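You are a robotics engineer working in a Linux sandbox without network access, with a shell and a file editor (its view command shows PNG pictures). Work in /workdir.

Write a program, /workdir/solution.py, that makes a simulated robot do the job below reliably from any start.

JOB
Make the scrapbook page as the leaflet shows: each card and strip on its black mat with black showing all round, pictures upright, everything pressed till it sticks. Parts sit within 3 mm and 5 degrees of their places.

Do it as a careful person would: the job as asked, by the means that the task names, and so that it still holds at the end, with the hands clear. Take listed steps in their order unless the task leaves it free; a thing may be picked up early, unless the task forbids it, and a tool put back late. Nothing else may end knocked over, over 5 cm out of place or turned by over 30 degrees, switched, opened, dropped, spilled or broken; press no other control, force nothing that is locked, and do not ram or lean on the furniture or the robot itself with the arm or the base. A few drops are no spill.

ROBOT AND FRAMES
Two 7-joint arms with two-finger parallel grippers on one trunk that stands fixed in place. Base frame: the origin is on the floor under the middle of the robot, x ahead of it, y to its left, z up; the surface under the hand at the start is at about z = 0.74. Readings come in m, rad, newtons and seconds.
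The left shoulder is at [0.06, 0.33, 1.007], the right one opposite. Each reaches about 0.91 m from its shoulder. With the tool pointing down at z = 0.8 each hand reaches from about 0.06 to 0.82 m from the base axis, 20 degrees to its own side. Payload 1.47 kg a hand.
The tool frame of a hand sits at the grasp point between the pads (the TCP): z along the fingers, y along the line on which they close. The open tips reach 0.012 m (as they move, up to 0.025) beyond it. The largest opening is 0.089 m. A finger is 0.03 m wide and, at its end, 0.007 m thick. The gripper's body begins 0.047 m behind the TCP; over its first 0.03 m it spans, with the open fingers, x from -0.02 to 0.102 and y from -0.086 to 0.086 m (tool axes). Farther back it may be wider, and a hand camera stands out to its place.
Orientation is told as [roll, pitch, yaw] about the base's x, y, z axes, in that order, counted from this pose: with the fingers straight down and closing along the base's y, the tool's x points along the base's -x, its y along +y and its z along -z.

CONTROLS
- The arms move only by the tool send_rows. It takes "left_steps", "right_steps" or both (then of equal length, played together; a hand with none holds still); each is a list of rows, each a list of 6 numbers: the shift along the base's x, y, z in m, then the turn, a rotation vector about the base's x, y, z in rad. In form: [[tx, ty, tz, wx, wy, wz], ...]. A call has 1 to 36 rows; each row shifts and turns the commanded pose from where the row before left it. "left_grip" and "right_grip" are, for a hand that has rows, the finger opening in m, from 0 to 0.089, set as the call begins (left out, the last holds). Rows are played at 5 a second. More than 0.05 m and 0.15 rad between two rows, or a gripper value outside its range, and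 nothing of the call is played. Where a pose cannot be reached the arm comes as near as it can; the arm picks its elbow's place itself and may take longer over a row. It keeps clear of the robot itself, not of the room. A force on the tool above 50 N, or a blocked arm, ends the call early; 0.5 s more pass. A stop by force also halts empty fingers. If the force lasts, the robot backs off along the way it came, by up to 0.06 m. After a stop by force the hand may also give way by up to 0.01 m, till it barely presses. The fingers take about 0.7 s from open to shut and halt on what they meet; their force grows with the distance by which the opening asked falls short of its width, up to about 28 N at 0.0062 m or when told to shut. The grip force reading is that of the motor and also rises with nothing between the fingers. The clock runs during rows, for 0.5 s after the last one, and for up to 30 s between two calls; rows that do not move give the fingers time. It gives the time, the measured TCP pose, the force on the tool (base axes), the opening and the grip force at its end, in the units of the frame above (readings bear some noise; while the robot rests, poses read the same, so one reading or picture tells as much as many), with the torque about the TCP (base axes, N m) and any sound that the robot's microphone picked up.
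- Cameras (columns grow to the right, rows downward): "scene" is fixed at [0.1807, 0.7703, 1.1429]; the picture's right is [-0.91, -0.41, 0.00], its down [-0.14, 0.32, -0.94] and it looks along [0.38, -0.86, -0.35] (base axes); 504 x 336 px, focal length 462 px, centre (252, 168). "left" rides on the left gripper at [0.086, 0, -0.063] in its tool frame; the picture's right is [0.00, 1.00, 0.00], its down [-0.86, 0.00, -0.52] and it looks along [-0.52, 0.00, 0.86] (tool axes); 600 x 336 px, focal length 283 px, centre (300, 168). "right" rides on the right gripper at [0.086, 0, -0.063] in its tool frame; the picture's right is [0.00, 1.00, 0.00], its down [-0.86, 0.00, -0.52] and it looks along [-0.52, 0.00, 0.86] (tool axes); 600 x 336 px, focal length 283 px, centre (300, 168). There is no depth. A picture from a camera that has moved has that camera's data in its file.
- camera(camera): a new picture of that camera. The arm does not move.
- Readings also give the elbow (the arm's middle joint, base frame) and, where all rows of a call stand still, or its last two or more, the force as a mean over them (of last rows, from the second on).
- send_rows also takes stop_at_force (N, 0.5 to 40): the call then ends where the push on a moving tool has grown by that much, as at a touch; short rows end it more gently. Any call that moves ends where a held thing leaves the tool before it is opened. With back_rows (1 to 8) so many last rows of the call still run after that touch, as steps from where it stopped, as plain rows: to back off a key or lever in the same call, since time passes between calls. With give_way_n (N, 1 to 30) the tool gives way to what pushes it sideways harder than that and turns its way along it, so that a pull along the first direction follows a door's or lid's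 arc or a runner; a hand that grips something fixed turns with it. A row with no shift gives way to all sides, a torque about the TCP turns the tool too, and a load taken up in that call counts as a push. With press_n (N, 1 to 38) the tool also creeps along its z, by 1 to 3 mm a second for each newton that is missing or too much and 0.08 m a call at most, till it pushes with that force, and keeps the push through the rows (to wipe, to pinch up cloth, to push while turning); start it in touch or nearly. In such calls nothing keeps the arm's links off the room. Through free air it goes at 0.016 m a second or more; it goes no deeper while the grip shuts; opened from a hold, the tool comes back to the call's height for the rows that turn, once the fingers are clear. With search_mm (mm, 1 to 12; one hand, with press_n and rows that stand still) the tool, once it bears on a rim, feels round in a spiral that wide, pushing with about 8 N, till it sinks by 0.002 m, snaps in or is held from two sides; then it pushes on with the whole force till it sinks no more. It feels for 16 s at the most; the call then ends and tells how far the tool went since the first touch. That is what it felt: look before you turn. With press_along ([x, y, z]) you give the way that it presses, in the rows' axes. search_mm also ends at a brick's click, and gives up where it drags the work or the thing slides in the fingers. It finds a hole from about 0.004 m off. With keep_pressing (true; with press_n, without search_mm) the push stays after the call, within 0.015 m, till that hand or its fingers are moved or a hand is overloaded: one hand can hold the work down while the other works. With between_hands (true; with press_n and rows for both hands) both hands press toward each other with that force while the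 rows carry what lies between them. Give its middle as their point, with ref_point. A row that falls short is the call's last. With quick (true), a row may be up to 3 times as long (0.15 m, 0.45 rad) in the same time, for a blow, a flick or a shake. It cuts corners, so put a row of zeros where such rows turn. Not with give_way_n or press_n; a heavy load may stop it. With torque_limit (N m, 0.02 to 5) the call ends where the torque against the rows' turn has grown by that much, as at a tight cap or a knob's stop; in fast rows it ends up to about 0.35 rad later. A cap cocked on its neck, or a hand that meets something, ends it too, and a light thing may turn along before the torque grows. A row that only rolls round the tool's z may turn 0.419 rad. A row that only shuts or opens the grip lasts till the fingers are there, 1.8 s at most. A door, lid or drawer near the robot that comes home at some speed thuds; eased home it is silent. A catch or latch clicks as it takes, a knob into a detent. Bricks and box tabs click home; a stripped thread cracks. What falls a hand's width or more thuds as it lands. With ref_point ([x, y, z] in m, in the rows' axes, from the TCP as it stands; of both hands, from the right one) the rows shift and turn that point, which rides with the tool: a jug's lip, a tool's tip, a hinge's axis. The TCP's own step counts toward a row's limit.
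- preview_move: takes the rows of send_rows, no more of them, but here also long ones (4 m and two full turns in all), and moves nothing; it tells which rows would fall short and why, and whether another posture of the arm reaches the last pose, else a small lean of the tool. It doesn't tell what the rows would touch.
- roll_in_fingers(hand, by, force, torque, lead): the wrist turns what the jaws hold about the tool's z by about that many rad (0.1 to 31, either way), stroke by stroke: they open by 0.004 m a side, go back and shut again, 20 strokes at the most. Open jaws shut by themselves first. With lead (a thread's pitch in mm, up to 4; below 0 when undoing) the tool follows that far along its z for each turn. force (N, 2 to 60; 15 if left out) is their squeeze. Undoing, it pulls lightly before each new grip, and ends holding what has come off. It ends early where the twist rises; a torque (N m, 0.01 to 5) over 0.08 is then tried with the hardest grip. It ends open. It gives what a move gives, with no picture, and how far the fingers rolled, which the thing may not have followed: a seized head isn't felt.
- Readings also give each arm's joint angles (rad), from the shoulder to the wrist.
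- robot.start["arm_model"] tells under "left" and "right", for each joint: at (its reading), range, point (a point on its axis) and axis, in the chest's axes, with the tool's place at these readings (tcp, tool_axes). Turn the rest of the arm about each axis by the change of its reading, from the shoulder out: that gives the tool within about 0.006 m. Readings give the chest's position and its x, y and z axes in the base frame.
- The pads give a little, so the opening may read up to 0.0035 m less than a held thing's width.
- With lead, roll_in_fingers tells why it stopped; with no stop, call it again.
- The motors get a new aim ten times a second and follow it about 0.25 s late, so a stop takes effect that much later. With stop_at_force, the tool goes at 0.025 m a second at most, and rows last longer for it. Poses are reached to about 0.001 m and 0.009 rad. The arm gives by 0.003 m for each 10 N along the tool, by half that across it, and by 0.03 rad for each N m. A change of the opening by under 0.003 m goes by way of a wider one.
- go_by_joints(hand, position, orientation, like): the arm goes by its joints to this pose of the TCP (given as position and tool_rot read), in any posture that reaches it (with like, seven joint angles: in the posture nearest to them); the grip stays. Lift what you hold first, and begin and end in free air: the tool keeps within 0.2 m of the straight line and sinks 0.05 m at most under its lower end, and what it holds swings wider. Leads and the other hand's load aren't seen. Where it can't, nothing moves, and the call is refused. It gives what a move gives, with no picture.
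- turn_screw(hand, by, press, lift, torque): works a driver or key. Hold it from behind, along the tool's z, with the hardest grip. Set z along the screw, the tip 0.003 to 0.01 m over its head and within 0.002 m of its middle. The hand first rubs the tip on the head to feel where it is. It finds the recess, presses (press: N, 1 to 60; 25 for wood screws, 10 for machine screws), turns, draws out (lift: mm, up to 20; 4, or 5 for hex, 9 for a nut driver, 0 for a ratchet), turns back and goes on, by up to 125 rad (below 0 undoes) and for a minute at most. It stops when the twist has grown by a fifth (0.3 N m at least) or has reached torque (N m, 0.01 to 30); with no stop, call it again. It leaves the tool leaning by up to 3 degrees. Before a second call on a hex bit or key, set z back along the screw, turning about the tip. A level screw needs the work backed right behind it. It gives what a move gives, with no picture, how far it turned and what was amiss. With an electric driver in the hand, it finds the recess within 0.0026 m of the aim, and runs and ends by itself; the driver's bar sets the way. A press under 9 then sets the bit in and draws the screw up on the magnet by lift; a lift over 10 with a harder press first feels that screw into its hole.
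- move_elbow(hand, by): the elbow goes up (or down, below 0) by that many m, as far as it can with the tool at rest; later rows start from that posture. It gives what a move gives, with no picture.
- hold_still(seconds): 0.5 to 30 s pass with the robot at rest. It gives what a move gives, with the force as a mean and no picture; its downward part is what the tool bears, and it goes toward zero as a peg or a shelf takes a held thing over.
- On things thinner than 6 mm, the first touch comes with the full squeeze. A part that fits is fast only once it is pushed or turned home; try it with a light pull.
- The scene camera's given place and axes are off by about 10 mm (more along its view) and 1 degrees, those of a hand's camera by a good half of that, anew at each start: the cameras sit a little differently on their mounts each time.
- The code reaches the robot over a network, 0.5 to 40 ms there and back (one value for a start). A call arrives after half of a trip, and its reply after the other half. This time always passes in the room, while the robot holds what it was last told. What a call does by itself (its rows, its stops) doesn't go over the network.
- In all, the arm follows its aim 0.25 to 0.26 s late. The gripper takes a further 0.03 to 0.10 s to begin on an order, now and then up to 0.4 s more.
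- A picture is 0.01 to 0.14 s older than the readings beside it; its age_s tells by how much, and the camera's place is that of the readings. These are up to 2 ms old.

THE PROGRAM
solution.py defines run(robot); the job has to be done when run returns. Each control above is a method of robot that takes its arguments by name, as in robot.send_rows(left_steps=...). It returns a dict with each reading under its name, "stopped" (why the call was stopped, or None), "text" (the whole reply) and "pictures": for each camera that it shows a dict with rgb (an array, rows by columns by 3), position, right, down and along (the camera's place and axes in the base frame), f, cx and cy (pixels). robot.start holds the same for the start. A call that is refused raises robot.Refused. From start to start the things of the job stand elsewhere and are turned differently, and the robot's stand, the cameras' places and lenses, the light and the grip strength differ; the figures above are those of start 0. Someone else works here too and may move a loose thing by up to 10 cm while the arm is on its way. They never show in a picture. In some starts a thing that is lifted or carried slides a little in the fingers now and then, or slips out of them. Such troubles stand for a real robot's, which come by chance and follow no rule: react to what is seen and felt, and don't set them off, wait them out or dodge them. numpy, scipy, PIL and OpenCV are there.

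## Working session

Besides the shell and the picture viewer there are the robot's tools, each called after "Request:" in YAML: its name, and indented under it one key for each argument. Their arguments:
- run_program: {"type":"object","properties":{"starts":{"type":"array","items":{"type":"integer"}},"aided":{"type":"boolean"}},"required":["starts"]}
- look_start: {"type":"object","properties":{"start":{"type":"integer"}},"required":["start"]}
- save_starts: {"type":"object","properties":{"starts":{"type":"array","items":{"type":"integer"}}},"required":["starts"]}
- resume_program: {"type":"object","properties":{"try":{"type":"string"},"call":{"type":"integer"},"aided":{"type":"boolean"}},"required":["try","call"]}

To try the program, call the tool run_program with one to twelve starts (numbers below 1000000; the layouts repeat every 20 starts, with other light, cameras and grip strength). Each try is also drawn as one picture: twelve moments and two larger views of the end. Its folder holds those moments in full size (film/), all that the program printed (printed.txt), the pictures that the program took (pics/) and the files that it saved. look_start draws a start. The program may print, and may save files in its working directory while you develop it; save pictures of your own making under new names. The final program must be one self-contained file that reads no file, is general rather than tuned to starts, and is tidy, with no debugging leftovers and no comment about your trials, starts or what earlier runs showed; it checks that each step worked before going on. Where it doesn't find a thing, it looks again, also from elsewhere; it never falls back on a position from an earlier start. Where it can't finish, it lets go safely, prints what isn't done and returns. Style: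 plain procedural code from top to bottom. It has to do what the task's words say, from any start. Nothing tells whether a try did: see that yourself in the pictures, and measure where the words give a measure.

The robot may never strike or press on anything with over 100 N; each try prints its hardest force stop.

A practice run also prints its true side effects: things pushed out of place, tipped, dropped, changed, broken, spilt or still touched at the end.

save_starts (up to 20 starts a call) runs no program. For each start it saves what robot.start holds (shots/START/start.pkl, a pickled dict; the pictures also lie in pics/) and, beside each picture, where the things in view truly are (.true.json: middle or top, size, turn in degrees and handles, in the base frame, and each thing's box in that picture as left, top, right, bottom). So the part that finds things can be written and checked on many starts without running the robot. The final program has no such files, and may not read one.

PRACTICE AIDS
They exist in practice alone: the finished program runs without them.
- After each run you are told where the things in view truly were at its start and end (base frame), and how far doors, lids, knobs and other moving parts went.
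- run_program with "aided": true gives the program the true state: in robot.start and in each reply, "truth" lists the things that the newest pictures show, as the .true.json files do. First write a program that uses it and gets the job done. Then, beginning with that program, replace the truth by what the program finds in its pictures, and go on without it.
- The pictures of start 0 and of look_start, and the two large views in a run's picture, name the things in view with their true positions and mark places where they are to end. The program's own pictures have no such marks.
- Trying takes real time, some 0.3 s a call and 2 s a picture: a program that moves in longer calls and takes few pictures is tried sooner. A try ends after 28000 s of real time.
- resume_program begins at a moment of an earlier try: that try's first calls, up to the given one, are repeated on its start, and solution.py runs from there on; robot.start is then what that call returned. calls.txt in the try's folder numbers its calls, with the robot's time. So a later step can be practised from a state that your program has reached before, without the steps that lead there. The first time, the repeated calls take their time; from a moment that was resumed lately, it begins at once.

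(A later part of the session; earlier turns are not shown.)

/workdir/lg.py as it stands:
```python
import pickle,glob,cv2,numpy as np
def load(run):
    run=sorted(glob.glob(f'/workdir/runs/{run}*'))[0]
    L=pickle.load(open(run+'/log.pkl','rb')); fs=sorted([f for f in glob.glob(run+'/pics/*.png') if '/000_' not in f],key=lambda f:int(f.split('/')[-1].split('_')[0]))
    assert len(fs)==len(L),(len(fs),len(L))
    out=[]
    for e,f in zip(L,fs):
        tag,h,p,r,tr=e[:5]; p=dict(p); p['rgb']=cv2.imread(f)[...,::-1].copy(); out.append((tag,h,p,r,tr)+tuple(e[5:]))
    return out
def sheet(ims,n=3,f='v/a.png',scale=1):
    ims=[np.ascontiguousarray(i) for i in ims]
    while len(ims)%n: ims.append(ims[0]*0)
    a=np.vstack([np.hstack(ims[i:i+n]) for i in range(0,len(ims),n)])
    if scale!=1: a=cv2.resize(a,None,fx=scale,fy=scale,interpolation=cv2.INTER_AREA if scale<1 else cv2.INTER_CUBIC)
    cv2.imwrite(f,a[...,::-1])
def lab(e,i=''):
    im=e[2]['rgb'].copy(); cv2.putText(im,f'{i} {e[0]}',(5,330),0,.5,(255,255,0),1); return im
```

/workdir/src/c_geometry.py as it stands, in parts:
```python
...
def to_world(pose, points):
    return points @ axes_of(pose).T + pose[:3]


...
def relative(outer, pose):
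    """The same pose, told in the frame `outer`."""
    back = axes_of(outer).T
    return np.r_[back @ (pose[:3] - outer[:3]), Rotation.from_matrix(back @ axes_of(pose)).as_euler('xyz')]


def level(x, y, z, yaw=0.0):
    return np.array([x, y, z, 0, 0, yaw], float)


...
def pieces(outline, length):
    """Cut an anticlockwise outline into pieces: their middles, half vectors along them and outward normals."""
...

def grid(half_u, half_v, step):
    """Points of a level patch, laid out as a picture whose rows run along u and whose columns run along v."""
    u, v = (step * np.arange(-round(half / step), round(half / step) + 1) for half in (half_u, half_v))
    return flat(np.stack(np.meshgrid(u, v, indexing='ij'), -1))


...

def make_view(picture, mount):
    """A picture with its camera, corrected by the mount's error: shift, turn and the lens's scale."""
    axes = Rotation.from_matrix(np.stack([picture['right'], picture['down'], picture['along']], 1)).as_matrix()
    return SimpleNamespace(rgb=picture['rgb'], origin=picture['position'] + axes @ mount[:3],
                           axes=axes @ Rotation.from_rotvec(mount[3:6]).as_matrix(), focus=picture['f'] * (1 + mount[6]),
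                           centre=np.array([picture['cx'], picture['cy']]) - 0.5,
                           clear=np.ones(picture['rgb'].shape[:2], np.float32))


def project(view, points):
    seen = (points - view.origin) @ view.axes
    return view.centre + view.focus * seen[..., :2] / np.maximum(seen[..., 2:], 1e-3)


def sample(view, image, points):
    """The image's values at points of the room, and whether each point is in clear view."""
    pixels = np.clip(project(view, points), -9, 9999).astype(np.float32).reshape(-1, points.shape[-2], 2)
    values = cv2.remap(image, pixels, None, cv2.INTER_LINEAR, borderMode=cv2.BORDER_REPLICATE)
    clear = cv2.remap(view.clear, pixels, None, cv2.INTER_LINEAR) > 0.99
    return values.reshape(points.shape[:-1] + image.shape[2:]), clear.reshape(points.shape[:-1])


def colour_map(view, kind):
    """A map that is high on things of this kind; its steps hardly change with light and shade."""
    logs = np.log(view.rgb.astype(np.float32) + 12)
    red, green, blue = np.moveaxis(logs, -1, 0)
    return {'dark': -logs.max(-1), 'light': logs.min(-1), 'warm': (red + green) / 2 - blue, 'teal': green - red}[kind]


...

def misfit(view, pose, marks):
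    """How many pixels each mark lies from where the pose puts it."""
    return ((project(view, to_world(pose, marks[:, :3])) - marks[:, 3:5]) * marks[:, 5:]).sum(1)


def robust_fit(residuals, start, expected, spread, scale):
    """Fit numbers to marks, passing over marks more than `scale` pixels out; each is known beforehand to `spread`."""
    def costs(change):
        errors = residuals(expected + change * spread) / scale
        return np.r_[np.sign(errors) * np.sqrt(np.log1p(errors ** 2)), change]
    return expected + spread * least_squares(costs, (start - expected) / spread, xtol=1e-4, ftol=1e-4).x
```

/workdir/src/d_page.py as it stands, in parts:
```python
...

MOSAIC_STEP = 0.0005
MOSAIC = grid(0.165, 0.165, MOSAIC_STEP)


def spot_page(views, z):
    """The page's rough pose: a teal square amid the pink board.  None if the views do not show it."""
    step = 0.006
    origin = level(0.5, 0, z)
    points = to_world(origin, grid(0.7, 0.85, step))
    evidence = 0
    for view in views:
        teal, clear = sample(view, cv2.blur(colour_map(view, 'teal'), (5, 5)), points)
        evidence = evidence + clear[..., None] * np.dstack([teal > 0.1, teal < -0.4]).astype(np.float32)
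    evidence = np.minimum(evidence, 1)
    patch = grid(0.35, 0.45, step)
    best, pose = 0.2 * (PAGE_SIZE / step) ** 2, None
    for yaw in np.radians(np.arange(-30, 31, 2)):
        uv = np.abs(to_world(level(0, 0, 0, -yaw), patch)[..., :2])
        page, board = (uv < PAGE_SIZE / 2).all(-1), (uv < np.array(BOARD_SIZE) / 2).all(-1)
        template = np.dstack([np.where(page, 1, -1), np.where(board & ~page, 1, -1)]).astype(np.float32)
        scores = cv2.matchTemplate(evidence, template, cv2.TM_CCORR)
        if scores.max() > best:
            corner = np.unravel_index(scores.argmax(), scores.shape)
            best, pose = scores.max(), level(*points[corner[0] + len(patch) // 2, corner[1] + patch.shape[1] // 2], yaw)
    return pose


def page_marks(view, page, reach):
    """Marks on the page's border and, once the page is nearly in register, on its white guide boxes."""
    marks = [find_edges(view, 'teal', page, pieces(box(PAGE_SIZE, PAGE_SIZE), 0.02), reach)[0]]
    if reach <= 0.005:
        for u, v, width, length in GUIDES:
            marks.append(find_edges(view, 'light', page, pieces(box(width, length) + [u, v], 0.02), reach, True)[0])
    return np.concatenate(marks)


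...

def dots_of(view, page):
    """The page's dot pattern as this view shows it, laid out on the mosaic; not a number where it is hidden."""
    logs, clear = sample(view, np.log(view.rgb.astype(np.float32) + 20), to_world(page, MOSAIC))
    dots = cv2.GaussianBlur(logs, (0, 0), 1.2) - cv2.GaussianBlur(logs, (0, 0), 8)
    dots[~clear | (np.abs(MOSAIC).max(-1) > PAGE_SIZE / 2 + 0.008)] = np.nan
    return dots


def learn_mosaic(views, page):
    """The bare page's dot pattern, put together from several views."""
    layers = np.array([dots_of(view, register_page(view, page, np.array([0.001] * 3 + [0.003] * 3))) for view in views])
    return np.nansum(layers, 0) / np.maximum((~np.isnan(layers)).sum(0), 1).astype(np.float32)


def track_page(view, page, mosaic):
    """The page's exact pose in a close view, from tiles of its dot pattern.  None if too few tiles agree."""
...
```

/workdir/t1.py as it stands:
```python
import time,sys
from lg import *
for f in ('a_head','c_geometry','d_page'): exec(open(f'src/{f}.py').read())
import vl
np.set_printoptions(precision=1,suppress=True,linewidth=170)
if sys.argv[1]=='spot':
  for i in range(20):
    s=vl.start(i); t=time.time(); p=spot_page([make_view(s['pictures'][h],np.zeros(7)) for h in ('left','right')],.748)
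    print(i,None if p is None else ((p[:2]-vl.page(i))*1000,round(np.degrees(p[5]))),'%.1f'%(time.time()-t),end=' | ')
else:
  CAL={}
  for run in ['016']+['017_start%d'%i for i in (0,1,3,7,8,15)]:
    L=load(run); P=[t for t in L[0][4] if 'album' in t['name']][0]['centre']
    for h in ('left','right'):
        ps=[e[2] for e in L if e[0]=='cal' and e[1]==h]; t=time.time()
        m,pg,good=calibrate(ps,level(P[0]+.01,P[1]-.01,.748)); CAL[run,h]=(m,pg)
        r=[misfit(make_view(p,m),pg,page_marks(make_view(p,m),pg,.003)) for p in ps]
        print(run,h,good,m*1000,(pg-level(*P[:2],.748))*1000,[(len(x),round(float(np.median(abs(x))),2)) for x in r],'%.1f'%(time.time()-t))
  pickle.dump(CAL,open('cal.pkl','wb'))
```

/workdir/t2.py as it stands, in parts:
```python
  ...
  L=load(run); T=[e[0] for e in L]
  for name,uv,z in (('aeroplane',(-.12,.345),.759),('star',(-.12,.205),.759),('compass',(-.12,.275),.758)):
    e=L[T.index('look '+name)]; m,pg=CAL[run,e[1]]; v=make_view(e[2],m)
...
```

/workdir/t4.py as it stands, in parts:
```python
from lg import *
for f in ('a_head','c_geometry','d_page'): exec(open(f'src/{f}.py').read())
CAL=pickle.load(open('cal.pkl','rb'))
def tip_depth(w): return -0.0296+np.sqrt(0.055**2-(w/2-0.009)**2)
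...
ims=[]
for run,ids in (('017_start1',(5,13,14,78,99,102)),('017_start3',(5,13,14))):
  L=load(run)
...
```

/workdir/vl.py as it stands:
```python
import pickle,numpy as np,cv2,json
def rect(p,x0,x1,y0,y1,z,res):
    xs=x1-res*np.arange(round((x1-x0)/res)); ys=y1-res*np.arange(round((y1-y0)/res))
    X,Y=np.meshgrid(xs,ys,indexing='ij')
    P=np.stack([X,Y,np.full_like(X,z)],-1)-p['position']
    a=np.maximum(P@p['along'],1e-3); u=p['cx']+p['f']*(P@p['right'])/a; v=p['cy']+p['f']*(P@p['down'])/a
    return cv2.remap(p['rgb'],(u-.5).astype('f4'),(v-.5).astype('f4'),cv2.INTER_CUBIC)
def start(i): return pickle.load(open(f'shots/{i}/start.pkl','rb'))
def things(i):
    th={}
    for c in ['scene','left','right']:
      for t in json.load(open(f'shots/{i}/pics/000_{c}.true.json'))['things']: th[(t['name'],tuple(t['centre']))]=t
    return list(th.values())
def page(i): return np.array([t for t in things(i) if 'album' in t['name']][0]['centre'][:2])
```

View /workdir/v/a.png

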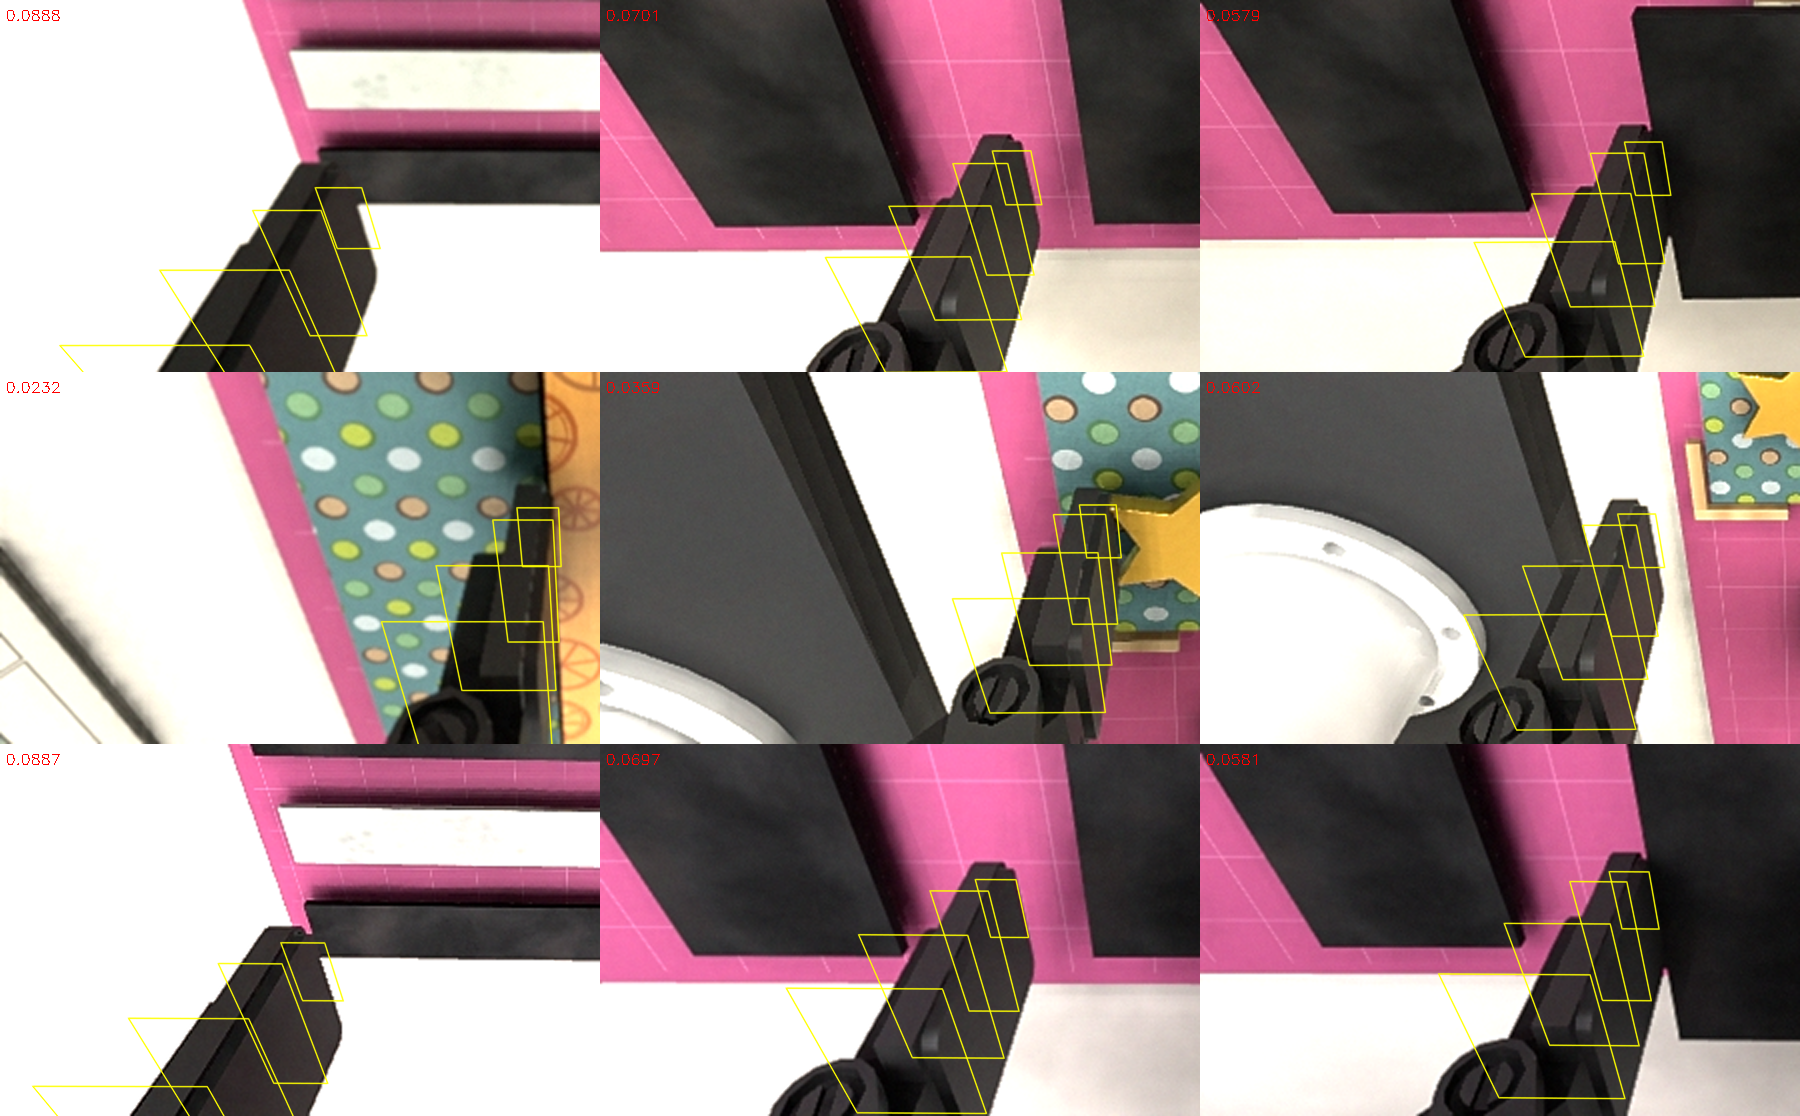

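```bash
cd /workdir; python3 - <<'E'
s=open('src/c_geometry.py').read()
a=s.index('def make_view'); b=s.index('def project')
s=s[:a]+'''def tip_depth(opening):
    """How far the finger tips reach beyond the TCP; they swing on links."""
    return np.sqrt(0.055 ** 2 - (opening / 2 - 0.009) ** 2) - 0.0296


def make_view(picture, mount):
    """A picture with its camera, corrected by the mount's error (shift, turn, lens), and the fingers masked out."""
    axes = Rotation.from_matrix(np.stack([picture['right'], picture['down'], picture['along']], 1)).as_matrix()
    view = SimpleNamespace(rgb=picture['rgb'], origin=picture['position'] + axes @ mount[:3],
                           axes=axes @ Rotation.from_rotvec(mount[3:6]).as_matrix(),
                           focus=picture['f'] * (1 + mount[6]), centre=np.array([picture['cx'], picture['cy']]) - 0.5,
                           clear=np.ones(picture['rgb'].shape[:2], np.float32))
    opening = picture['opening']
    for side in (1, -1):
        corners = np.array([[x, side * (opening / 2 + y), z - tip_depth(opening)]
                            for z, thickness in ((-0.0005, 0.009), (0.055, 0.033))
                            for x in (-0.0165, 0.0165) for y in (-0.0005, thickness)])
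        pixels = project(view, to_world(picture['tool'], corners))
        cv2.fillConvexPoly(view.clear, cv2.convexHull(np.int32(pixels.round())), 0)
    return view


'''+s[b:]
open('src/c_geometry.py','w').write(s)
E
cat > src/b_kit.py <<'E'

def box(width, length):
    return np.array([[1, 1], [-1, 1], [-1, -1], [1, -1]]) * [width / 2, length / 2]


def ring(radii):
    angles = 2 * np.pi * np.arange(len(radii)) / len(radii)
    return np.c_[np.cos(angles), np.sin(angles)] * np.array(radii)[:, None]


HALF_PLANE = np.array([(1.8, -17), (2.6, -4.8), (19.3, 5.8), (19.3, 8.3), (2.3, 1.6), (1.9, 14.3), (8, 18.3), (8, 20.3)])
AEROPLANE = np.vstack([(0, -20.5), HALF_PLANE, (0, 19), HALF_PLANE[::-1] * [-1, 1]]) / 1000


def kit():
    """The parts in the leaflet's order."""
    def part(name, look, outline, place, period, base=0.0, thickness=0.004, first_turn=0.0):
        return SimpleNamespace(name=name, look=look, outline=outline, place=np.array(place), period=period, base=base,
                               thickness=thickness, first_turn=first_turn, pose=None, done=False)
    half, whole = np.pi, 2 * np.pi
    return [part('left mat', 'black', box(0.058, 0.083), (0.010, 0.094), half),
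            part('middle mat', 'black', box(0.058, 0.083), (0.010, 0), half),
            part('right mat', 'black', box(0.058, 0.083), (0.010, -0.094), half),
            part('broad black strip', 'black', box(0.042, 0.211), (-0.070, 0), half, first_turn=QUARTER),
            part('thin black strip', 'black', box(0.030, 0.211), (0.086, 0), half, first_turn=QUARTER),
            part('beach print', 'card', box(0.051, 0.076), (0.010, 0.094), whole, 0.004),
            part('motto card', 'card', box(0.051, 0.076), (0.010, 0), whole, 0.004),
            part('hills print', 'card', box(0.051, 0.076), (0.010, -0.094), whole, 0.004),
            part('grey band', 'grey', box(0.035, 0.204), (-0.070, 0), half, 0.004, first_turn=QUARTER),
            part('orange strip', 'orange', box(0.023, 0.204), (0.086, 0), half, 0.004, first_turn=QUARTER),
            part('aeroplane', 'red', AEROPLANE, (0.127, -0.1146), whole, thickness=0.005),
            part('compass', 'tan', ring([0.018] * 20), (-0.124, 0.110), QUARTER),
            part('star', 'gold', ring([0.020, 0.010] * 5), (-0.124, -0.110), whole / 5, thickness=0.005)]
E
python3 - <<'E'
s=open('/workdir/src/c_geometry.py').read()
a=s.index('def box'); b=s.index('def grid'); s=s[:a]+s[b:]
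open('/workdir/src/c_geometry.py','w').write(s)
s=open('/workdir/lg.py').read()
s=s.replace("out.append(","p['tool']=np.r_[r[h+'_position'],r[h+'_tool_rot']]; p['opening']=r[h+'_width']; out.append(")
open('/workdir/lg.py','w').write(s)
E
cat > t5.py <<'E'
from lg import *
for f in ('a_head','b_kit','c_geometry','d_page'): exec(open(f'src/{f}.py').read())
CAL=pickle.load(open('cal.pkl','rb'))
K={p.name.split()[0] if 'mat' not in p.name else 'mat':p for p in kit()}
def truth(e,n,near):
    c=[t for t in e[4] if n+' ' in t['name']+' ']
    t=min(c,key=lambda t:np.hypot(*(np.array(t['centre'][:2])-near[:2])))
    return level(*t['centre'][:2],t['centre'][2]-.002,np.radians(t['yaw'])+QUARTER)
import sys
rows=[]
for run in ('017_start3',):
  L=load(run); T=[e[0] for e in L]
  for tag in ('hover','above','pressed'):
   ims=[]
   for n in ('mat','beach','motto','grey','orange','aeroplane','compass','star'):
    e=L[T.index(tag+' '+n)]; m,pg=CAL[run,e[1]]; v=make_view(e[2],m); p=truth(e,n,e[2]['tool']); part=K[n]
    d=relative(p,level(*v.origin))[:3]; s=np.sign(d[1]); L2=part.outline[:,1].max(); W=part.outline[:,0].max()
    c=np.array([W*.8,s*L2*.95,.004]) if L2>.03 else np.array([0,0,.004])
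    px=project(v,to_world(p,c)).round().astype(int); k=26 if L2>.03 else 52
    im=cv2.getRectSubPix(v.rgb,(2*k,2*k),tuple(map(float,px))); ims.append(cv2.resize(np.clip(im*1.4,0,255).astype('u1'),(208,208),interpolation=cv2.INTER_NEAREST))
   rows+=ims
sheet(rows,8)
E
python3 t5.py
```

```text
Traceback (most recent call last):
  File "/workdir/t5.py", line 16, in <module>
    e=L[T.index(tag+' '+n)]; m,pg=CAL[run,e[1]]; v=make_view(e[2],m); p=truth(e,n,e[2]['tool']); part=K[n]
        ~~~~~~~^^^^^^^^^^^
ValueError: 'pressed beach' is not in list
```

View /workdir/v/a.png

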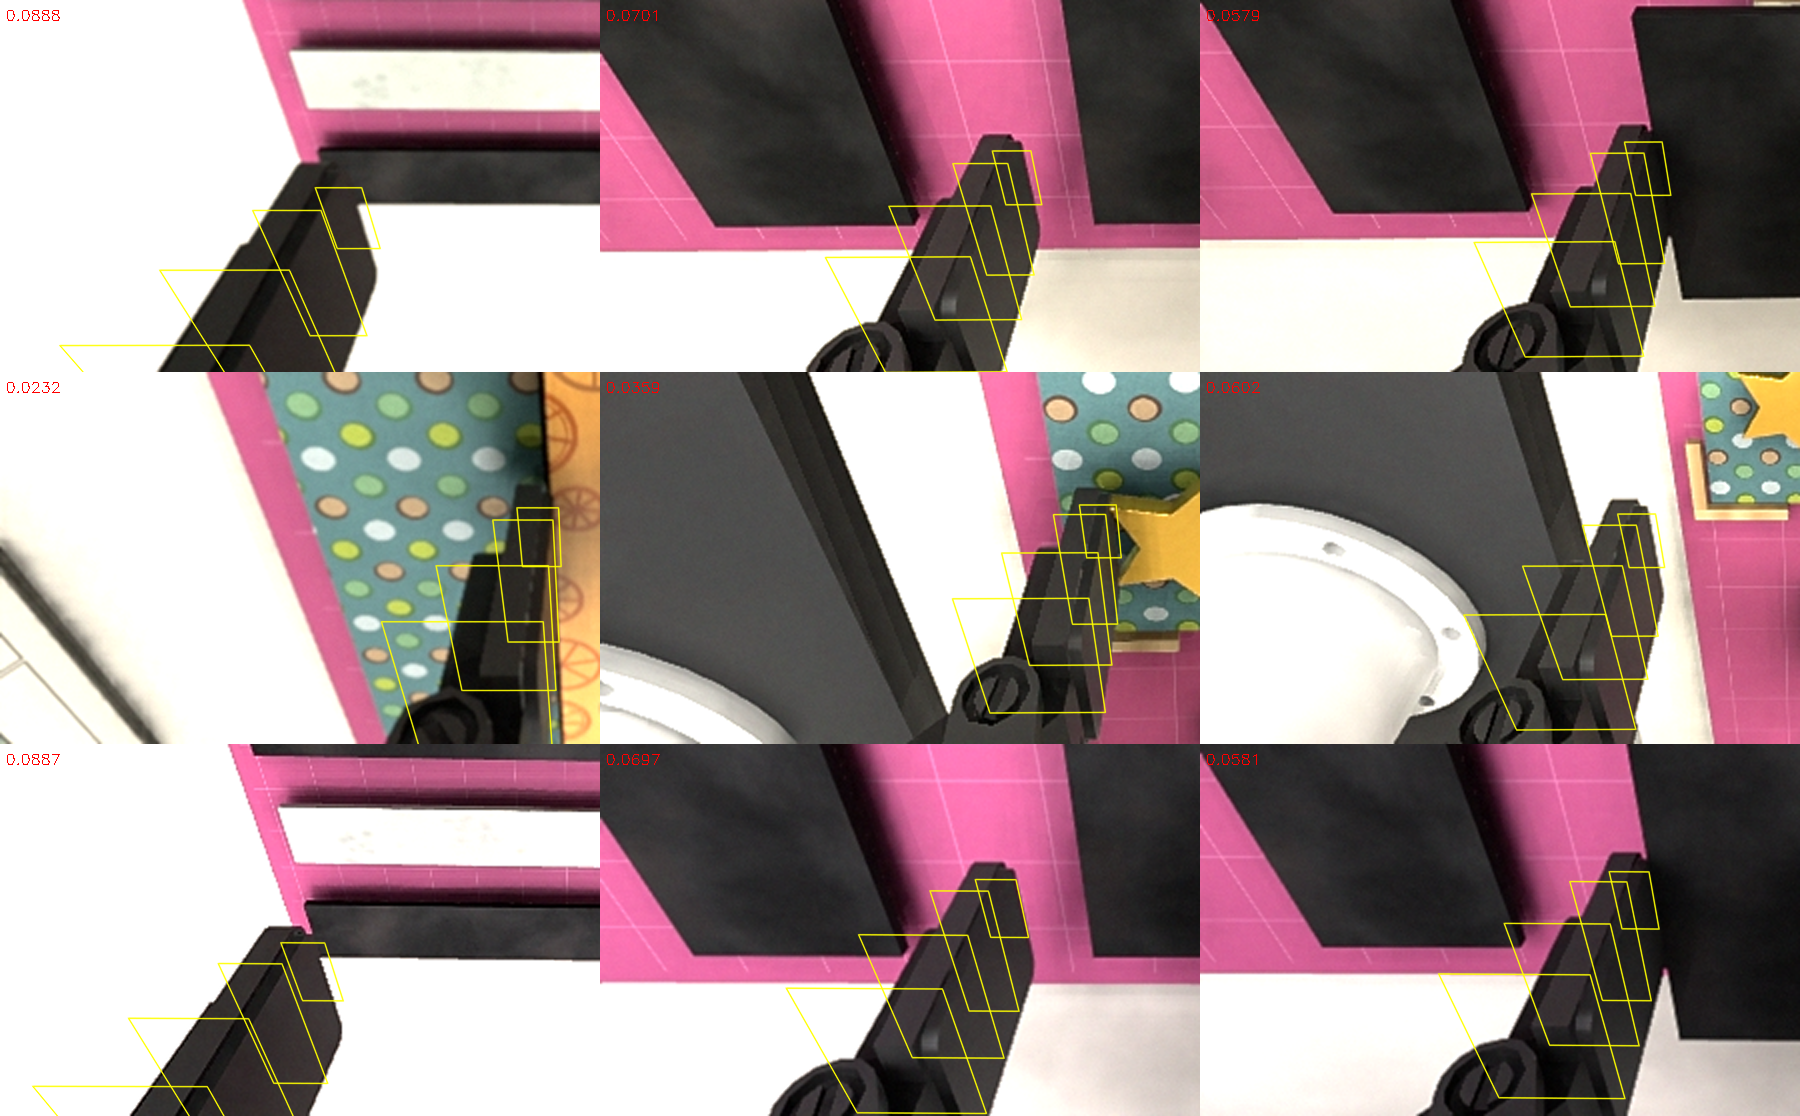

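```bash
cd /workdir; sed -i "s/for run in ('017_start3',)/for run in ('017_start1',)/" t5.py; python3 t5.py && echo ok
```

```text
ok
```

View /workdir/v/a.png

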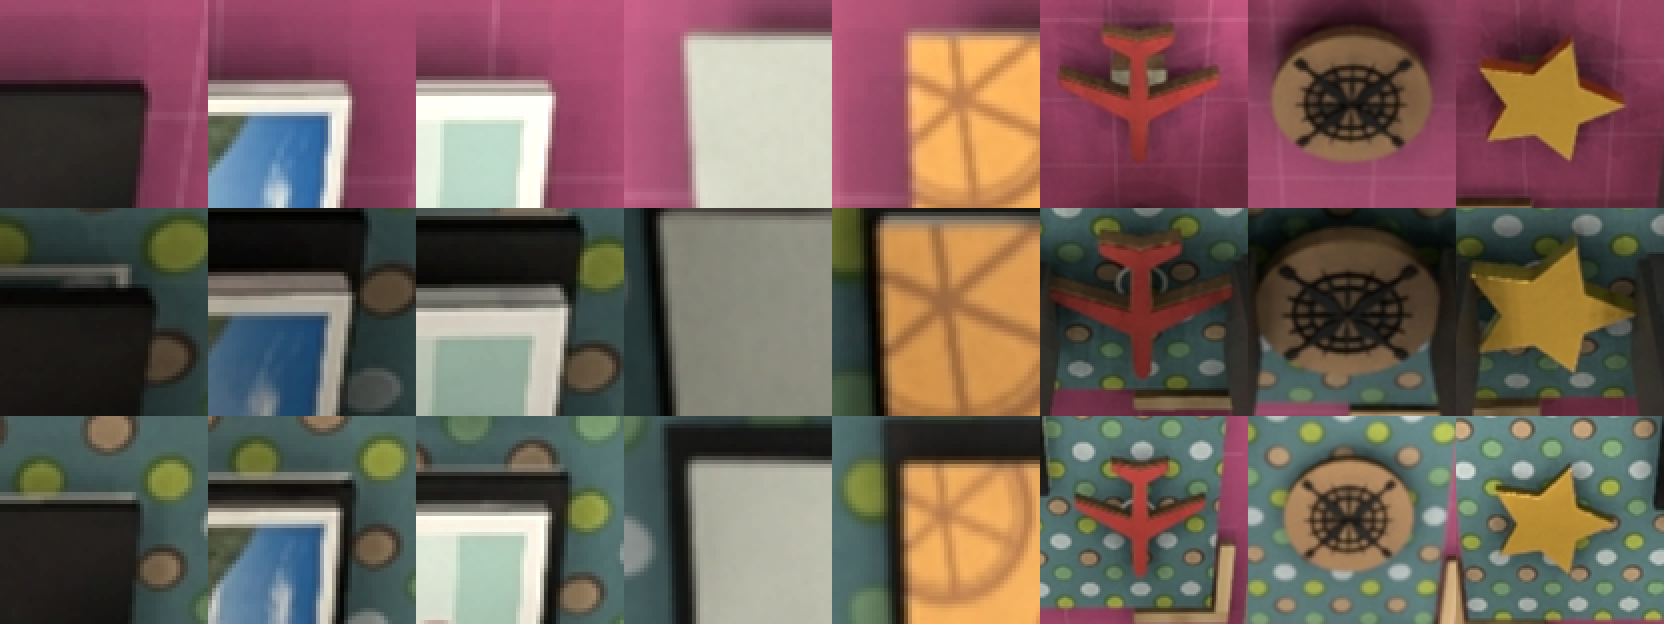

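```bash
cd /workdir; python3 - <<'E'
s=open('src/c_geometry.py').read()
a=s.index('def colour_map'); b=s.index('def misfit')
s=s[:a]+'''def colour_map(view, look):
    """A map that is high on things of this look."""
    if look not in view.maps:
        red, green, blue = np.moveaxis(view.rgb.astype(np.float32), -1, 0)
        if look == 'page':
            view.maps[look] = 100 * np.log((green + 12) / (red + 12))
        elif look == 'black':
            view.maps[look] = -np.maximum(np.maximum(red, green), blue)
        elif look in ('card', 'grey', 'line'):
            view.maps[look] = np.minimum(np.minimum(red, green), blue)
        elif look == 'red':
            view.maps[look] = np.maximum(red - 1.5 * np.maximum(green, blue), 0)
        else:
            view.maps[look] = np.minimum(red, 1.5 * green) - blue - np.maximum(green - 0.85 * red, 0) * 2
    return view.maps[look]


def peak_offset(before, at, after):
    return 0.5 * (before - after) / np.minimum(before - 2 * at + after, -1e-9)


def find_edges(view, look, pose, outline_pieces, reach, thickness=0.0):
    """Look across each piece of an outline for its edge (or line); a side face in view has two edges.

    Gives the marks found (model points, their pixels, the pixel directions in which they count) and how many
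    pieces were in view.
    """
    middles, halves, normals = outline_pieces
    eye = relative(pose, level(*view.origin))[:3]
    facing = ((eye - middles) * normals).sum(1) > 0
    step = 0.5 * np.median(np.linalg.norm(middles - eye, axis=1)) / view.focus
    across = step * np.arange(-int(reach / step) - 4, int(reach / step) + 5)
    along = np.linspace(-0.8, 0.8, 7)
    points = middles[:, None, None] + along[:, None, None] * halves[:, None, None] + across[:, None] * normals[:, None, None]
    lower = facing * {'black': 1.0, 'red': 0.0}.get(look, 0.45)
    profiles, visible = 0, True
    for height, share in ((thickness, 1 - lower), (0, lower)):
        values, clear = sample(view, colour_map(view, look), to_world(pose, points + [0, 0, height]))
        profiles = profiles + share[:, None] * np.percentile(values, 70 if look == 'black' else 30, axis=1)
        visible = visible & clear.all((1, 2))
    if look == 'line':
        strength = -15 * ndimage.gaussian_filter1d(profiles, 2.5, order=2)[:, 3:-3]
    else:
        strength = -4.5 * ndimage.gaussian_filter1d(profiles, 1.8, order=1)[:, 3:-3]
    inner = strength[:, 1:-1]
    peaks = (inner >= strength[:, :-2]) & (inner > strength[:, 2:]) & (inner > 6)
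    peaks &= inner >= (0.5 if look == 'black' else 1.0) * np.where(peaks, inner, 0).max(1, keepdims=True)
    rows = np.flatnonzero(visible & peaks.any(1))
    first = peaks[rows].argmax(1) + 1
    offsets = across[first + 3] + step * peak_offset(*(strength[rows, first + k] for k in (-1, 0, 1)))
    models = middles[rows] + np.outer(lower[rows] < 1, [0, 0, thickness])
    found = models + offsets[:, None] * normals[rows]
    pixels = project(view, to_world(pose, found))
    tangents = project(view, to_world(pose, found + 0.1 * halves[rows])) - pixels
    directions = tangents[:, ::-1] * [1, -1] / np.linalg.norm(tangents, axis=1, keepdims=True)
    return np.c_[models, pixels, directions], visible.sum()


'''+s[b:]
s=s.replace("clear=np.ones(picture['rgb'].shape[:2], np.float32))","clear=np.ones(picture['rgb'].shape[:2], np.float32), maps={})")
open('src/c_geometry.py','w').write(s)
s=open('src/d_page.py').read()
open('dots_code.py','w').write(s[s.index('def dots_of'):])
s=s[:s.index('def dots_of')].rstrip()+'\n'
s=s.replace("""MOSAIC_STEP = 0.0005
MOSAIC = grid(0.165, 0.165, MOSAIC_STEP)


""","")
s=s.replace("colour_map(view, 'teal')","colour_map(view, 'page')").replace("np.dstack([teal > 0.1, teal < -0.4])","np.dstack([teal > 10, teal < -40, np.abs(teal + 15) < 25])")
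s=s.replace("np.where(board & ~page, 1, -1)])","np.where(board & ~page, 1, -1), -0.3 * board])")
s=s.replace("'teal', page","'page', page").replace("'light', page, pieces(box(width, length) + [u, v], 0.02), reach, True)","'line', page, pieces(box(width, length) + [u, v], 0.02), reach)")
open('src/d_page.py','w').write(s)
E
sed -i "s/('a_head','c_geometry','d_page')/('a_head','b_kit','c_geometry','d_page')/" t1.py
python3 - <<'E'
s=open('/workdir/t1.py').read()
s=s.replace("make_view(s['pictures'][h],np.zeros(7))","make_view(dict(s['pictures'][h],tool=np.r_[s[h+'_position'],s[h+'_tool_rot']],opening=s[h+'_width']),np.zeros(7))")
open('/workdir/t1.py','w').write(s)
E
python3 t1.py spot; echo; python3 t1.py cal
```

```text
0 (array([-2.,  0.]), 0) 0.5 | 1 (array([-6., -4.]), 0) 0.4 | 2 (array([0., 2.]), 0) 0.4 | 3 (array([ -2., -10.]), -2) 0.4 | 4 (array([ 0., -2.]), 0) 0.5 | 5 (array([ 0., -4.]), 0) 0.5 | 6 (array([0., 0.]), 0) 0.5 | 7 (array([-2.,  0.]), 0) 0.5 | 8 (array([0., 0.]), 0) 0.4 | 9 (array([ 4., -4.]), 0) 0.4 | 10 (array([6., 0.]), 0) 0.4 | 11 (array([-2., -4.]), -2) 0.4 | 12 (array([-4.,  6.]), 0) 0.5 | 13 (array([  6., -10.]), 0) 0.5 | 14 (array([4., 0.]), 0) 0.5 | 15 (array([ 2., -2.]), 0) 0.4 | 16 (array([-10.,  -6.]), 0) 0.5 | 17 (array([0., 0.]), 0) 0.5 | 18 (array([-2., -2.]), 0) 0.4 | 19 (array([  0., -12.]), 0) 0.5 | 
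016 left True [-5.4 -0.6  3.1 -3.8 -0.3 -2.2 -0.6] [ 0.7 -0.4 -0.   0.7  0.8  0.6] [(119, 0.09), (120, 0.12), (114, 0.1), (80, 0.19)] 3.7
016 right True [ -3.9  -0.7  -9.8 -15.5  -3.6   2.6  -0.2] [-1.1 -0.2 -0.   0.9 -0.  -2.2] [(115, 0.07), (117, 0.12), (111, 0.14), (77, 0.1)] 3.2
017_start0 left True [-0.6 -5.3 -5.  -0.4  6.3 -0.7 -3.6] [-0.2  1.   0.  -0.2 -0.3  3.4] [(118, 0.11), (119, 0.18), (119, 0.11), (86, 0.11)] 3.4
017_start0 right True [ 4.8 -1.4 -1.5 -8.  -1.7 -2.2 -1.7] [ 1.   0.  -0.  -0.5 -0.3  2.4] [(116, 0.1), (120, 0.11), (114, 0.11), (80, 0.13)] 3.9
017_start1 left True [-3.5  1.6  8.  -7.3  6.2 -0.8 -2.3] [ 0.7 -0.2  0.  -0.1 -1.1 -1.6] [(120, 0.08), (118, 0.11), (111, 0.09), (78, 0.14)] 4.3
017_start1 right True [ 0.3 -0.1 -7.4 -1.2  6.6  3.3 -2.8] [-0.9 -0.4  0.   0.7 -0.8  4.4] [(115, 0.08), (117, 0.12), (114, 0.13), (80, 0.12)] 3.8
017_start3 left True [  5.   -2.2  -1.1  12.6  14.5 -12.5  -1. ] [ 0.2  1.   0.  -1.2  0.2 -0.6] [(117, 0.11), (120, 0.11), (115, 0.11), (80, 0.09)] 3.9
017_start3 right True [ 0.5  3.4 -0.4 -3.3 -0.7 -5.5 -1.8] [ 0.7 -1.  -0.  -1.3  0.1  1.6] [(114, 0.12), (116, 0.1), (112, 0.06), (76, 0.12)] 3.9
017_start7 left True [-6.  -0.5  8.7  3.2  1.7 -1.8 -6.9] [-0.1 -0.2  0.   0.9 -2.3  5.1] [(120, 0.1), (121, 0.15), (114, 0.1), (78, 0.28)] 4.2
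017_start7 right True [-1.4  4.7 -4.7 -1.9  3.  11.5  3.4] [ 0.   1.2 -0.  -0.4 -0.8 -2. ] [(113, 0.09), (117, 0.13), (108, 0.33), (77, 0.14)] 3.3
017_start8 left True [  1.8  -1.8 -13.7  -4.9  -9.3  -0.4  -1.4] [-0.7  0.3 -0.  -0.2 -0.2  1.9] [(116, 0.1), (118, 0.13), (114, 0.09), (86, 0.09)] 4.2
017_start8 right True [-0.6 -5.2 -0.8 -2.9  4.2 13.6 -0. ] [ 0.4  0.8  0.   0.8  0.  -2.7] [(118, 0.09), (120, 0.1), (118, 0.1), (83, 0.08)] 3.9
017_start15 left True [ 4.7 -0.4  2.1 -2.3 -7.9  0.5 -0. ] [-0.4 -0.6  0.  -1.4 -0.8  2.5] [(116, 0.09), (119, 0.13), (115, 0.11), (77, 0.13)] 4.2
017_start15 right True [ 0.9 -1.6  0.5  4.3  8.1 13.8 -0.4] [ 0.1  1.   0.  -0.6 -0.8 -1.6] [(116, 0.1), (120, 0.08), (115, 0.1), (79, 0.12)] 3.8
```

```bash
cd /workdir; cat > t6.py <<'E'
from lg import *
import time
for f in ('a_head','b_kit','c_geometry','d_page'): exec(open(f'src/{f}.py').read())
MOSAIC_STEP = 0.0005
MOSAIC = grid(0.165, 0.165, MOSAIC_STEP)
exec(open('dots_code.py').read())
np.set_printoptions(precision=1,suppress=True,linewidth=170)
CAL=pickle.load(open('cal.pkl','rb'))
for run in ('017_start1','017_start7'):
  L=load(run); M={}
  for h in ('left','right'):
    m,pg=CAL[run,h]; M[h]=learn_mosaic([make_view(e[2],m) for e in L if e[0]=='cal' and e[1]==h],pg)
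  for i,e in enumerate(L):
    if not e[0].startswith(('above','pressed','end')): continue
    m,pg=CAL[run,e[1]]; v=make_view(e[2],m); t=time.time()
    a=track_page(v,pg,M[e[1]]); t=time.time()-t
    b=pg
    for reach in (.004,.002):
        mk,n=find_edges(v,'page',b,pieces(box(PAGE_SIZE,PAGE_SIZE),.015),reach); b=robust_fit(lambda p:misfit(v,p,mk),b,pg,np.array([.002,.002,.0003,.001,.001,.005]),.5)
    print(i,e[0][:12].ljust(12),e[1][0],None if a is None else ((a-pg)*1000)[[0,1,2,5]],((b-pg)*1000)[[0,1,2,5]],(abs(misfit(v,b,mk))<1).sum(),n)
E
python3 t6.py
```

```text
15 above mat    r [ 0.6 -0.5 -0.4 -0.1] [ 0.4 -0.2 -0.3  0.1] 18 18
18 pressed mat  r [ 0.6 -0.6 -0.4 -0.3] [ 0.5 -0.5 -0.5 -0.1] 38 38
22 above mat    r [ 0.1 -0.4 -0.2  0.2] [-0.   0.  -0.3  0.5] 6 6
25 pressed mat  r [ 0.2 -0.4 -0.2 -0.3] [ 0.2 -0.4 -0.3 -0.3] 28 28
29 above mat    r [-0.1 -0.3 -0.4 -0.4] [-0.9  0.3 -0.   0.9] 10 10
32 pressed mat  r [ 0.1 -0.1  0.1 -0. ] [ 0.1 -0.2 -0.1 -0.9] 26 26
36 above broad  l [ 0.2  0.4 -0.2 -0.4] [ 0.5  0.  -0.  -0. ] 6 6
39 pressed broa l [ 0.3  0.3 -0.1  0.1] [ 0.3  0.3 -0.1  0.7] 14 15
43 above thin   r [ 0.7 -0.7 -0.1  0.7] [ 0.5 -0.   0.   0.8] 6 6
46 pressed thin r [ 0.6 -0.4  0.  -0.2] [ 0.4 -0.   0.  -1.4] 21 21
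50 above beach  r [ 1.  -0.3 -0.2 -0.1] [ 1.   0.  -0.2  0.6] 22 22
53 pressed beac r [ 1.1 -0.2  0.1  0.1] [ 1.1 -0.1  0.1 -0.1] 38 38
57 above motto  r [ 0.8 -0.2 -0.1 -0.2] [ 0.7  0.  -0.2  0.5] 8 8
60 pressed mott r [ 0.3 -0.3 -0.1 -0.3] [ 0.2 -0.2 -0.2 -0.4] 28 28
64 above hills  r [ 0.1 -0.5  0.  -1.1] [-0.  -0.4  0.   0.1] 11 11
67 pressed hill r [ 0.  -0.  -0.2 -0.5] [-0.2  0.  -0.3  0.2] 27 27
71 above grey   l [ 0.5  0.3 -0.1 -0.1] [ 0.6  0.  -0.   0.4] 6 6
74 pressed grey l [ 0.4  0.5 -0.3 -0.7] [ 0.4  0.  -0.1  0.5] 10 11
78 above orange l [ 0.5  0.5 -0.1 -1.3] [ 0.2  0.   0.  -0.7] 7 7
81 pressed oran l [ 0.5  0.3  0.3 -0.8] [0.3 0.  0.2 0.9] 9 9
85 above aeropl r [-0.2 -0.9  0.1 -0.7] [-0.3 -0.6  0.  -0.1] 11 11
88 pressed aero r [-0.5 -0.5  0.1 -2.3] [-0.6 -0.2  0.  -3. ] 20 20
92 above compas l [-0.1 -0.1  0.2 -3. ] [-0.1 -0.2 -0.  -2.1] 8 9
95 pressed comp l [-0.1 -0.3 -0.1 -2.8] [-0.2 -0.3 -0.  -2.6] 18 19
99 above star   r [-0.2  0.5  0.4 -1.6] [-0.2  0.7 -0.  -1.6] 10 10
102 pressed star r [ 0.   0.3  0.  -2.1] [-0.2  0.7 -0.   0.4] 20 20
103 end          r [ 0.7  0.2 -0.1 -2.2] [ 0.7  0.6 -0.1 -2.4] 39 39
15 above mat    r [-0.2 -0.5  0.5 -2.1] [-0.4 -0.   0.  -1.1] 6 8
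21 above mat    l [ 0.2  0.4 -1.2  1. ] [-1.  -1.7 -0.1  2.5] 5 6
24 pressed mat  l [ 0.2 -0.  -1.   0.6] [-0.9 -0.9 -0.2 -0.9] 18 24
28 above mat    r [-0.4  0.2  0.2 -0.8] [-0.3  0.   0.1 -0.4] 3 3
31 pressed mat  r [-0.9 -0.5 -1.2 -0.6] [-1.3 -0.7 -1.1  0.6] 27 27
35 above mat    r [-0.6  0.6  0.3 -0.7] [ 0.4  1.1 -0.   2.8] 8 10
38 pressed mat  r [-0.2  0.1 -0.5 -0.8] [-0.3  0.1 -0.4 -1.1] 25 25
42 above broad  l [-0.1  0.8 -0.1 -0.4] [ 0.   0.  -0.   0.6] 6 6
45 pressed broa l [ 0.1  0.3 -0.3  0.8] [ 0.   0.  -0.2  2.8] 11 12
49 above thin   l [ 0.1 -0.6  0.   0.3] [-0.1  0.  -0.   0.9] 7 7
52 pressed thin l [ 0.7 -0.6  0.1  0.1] [0.5 0.  0.2 2. ] 8 8
56 above beach  r [ 0.  -0.4  0.4 -2.3] [-0.2 -0.   0.  -1.5] 5 6
68 above beach  l [ 0.8  0.7 -0.8 -1.7] [-0.2  1.   0.  -2.2] 5 8
71 pressed beac l [ 0.8  0.  -0.8 -0.7] [-0.  -1.  -0.  -0.5] 18 23
75 above motto  r [ 0.3 -0.   0.6 -2.7] [ 0.4  0.   0.4 -1.9] 7 7
78 pressed mott r [ 0.6  0.3 -0.2 -1.9] [ 0.9  0.4 -0.3 -1.3] 26 26
82 above hills  r [ 0.2 -0.1 -0.  -1.3] [ 0.6 -0.2  0.  -2.2] 7 11
85 pressed hill r [ 0.6  0.   0.1 -2. ] [ 0.6 -0.2  0.  -1.3] 22 23
89 above grey   l [ 0.2  0.2 -0.8 -0.2] [ 0.9  0.  -0.   0.6] 6 6
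92 pressed grey l [ 0.6  0.2 -0.5 -0.3] [ 0.4  0.  -0.2  2.5] 11 11
96 above orange l [ 0.3 -0.5 -1.  -1.3] [-0.7 -0.  -0.  -0.3] 7 7
99 pressed oran l [ 0.4 -1.3 -0.3 -0. ] [-0.1  0.   0.   0.4] 8 9
103 above aeropl l [ 0.6  0.9 -0.5  0.5] [ 0.7  0.  -0.   2.7] 5 5
112 above aeropl l [ 0.5  0.5 -0.3  0.6] [ 0.4  0.  -0.   3. ] 4 4
118 above aeropl l [ 0.8  0.7 -1.2  0.9] [ 1.1  0.  -0.   2.9] 4 4
124 above aeropl l [ 0.7  0.6 -0.7  0.6] [ 0.8  0.  -0.   2.4] 4 4
130 above aeropl l [ 0.6  0.5 -0.6 -4.9] [ 0.6  0.  -0.  -0.3] 4 4
136 above aeropl l [ 0.5  0.9 -0.7  0.2] [ 0.6  0.  -0.   2.5] 4 4
142 above compas l [ 1.4  0.8 -0.6  1.3] [ 1.5 -0.3 -0.   0.3] 9 10
145 pressed comp l [ 1.4  0.5 -0.2  0.9] [ 1.2 -0.3 -0.  -0.8] 19 20
168 end          r [ 0.7 -0.1  0.4 -0.7] [ 0.8  0.4  0.4 -1.2] 38 38
```

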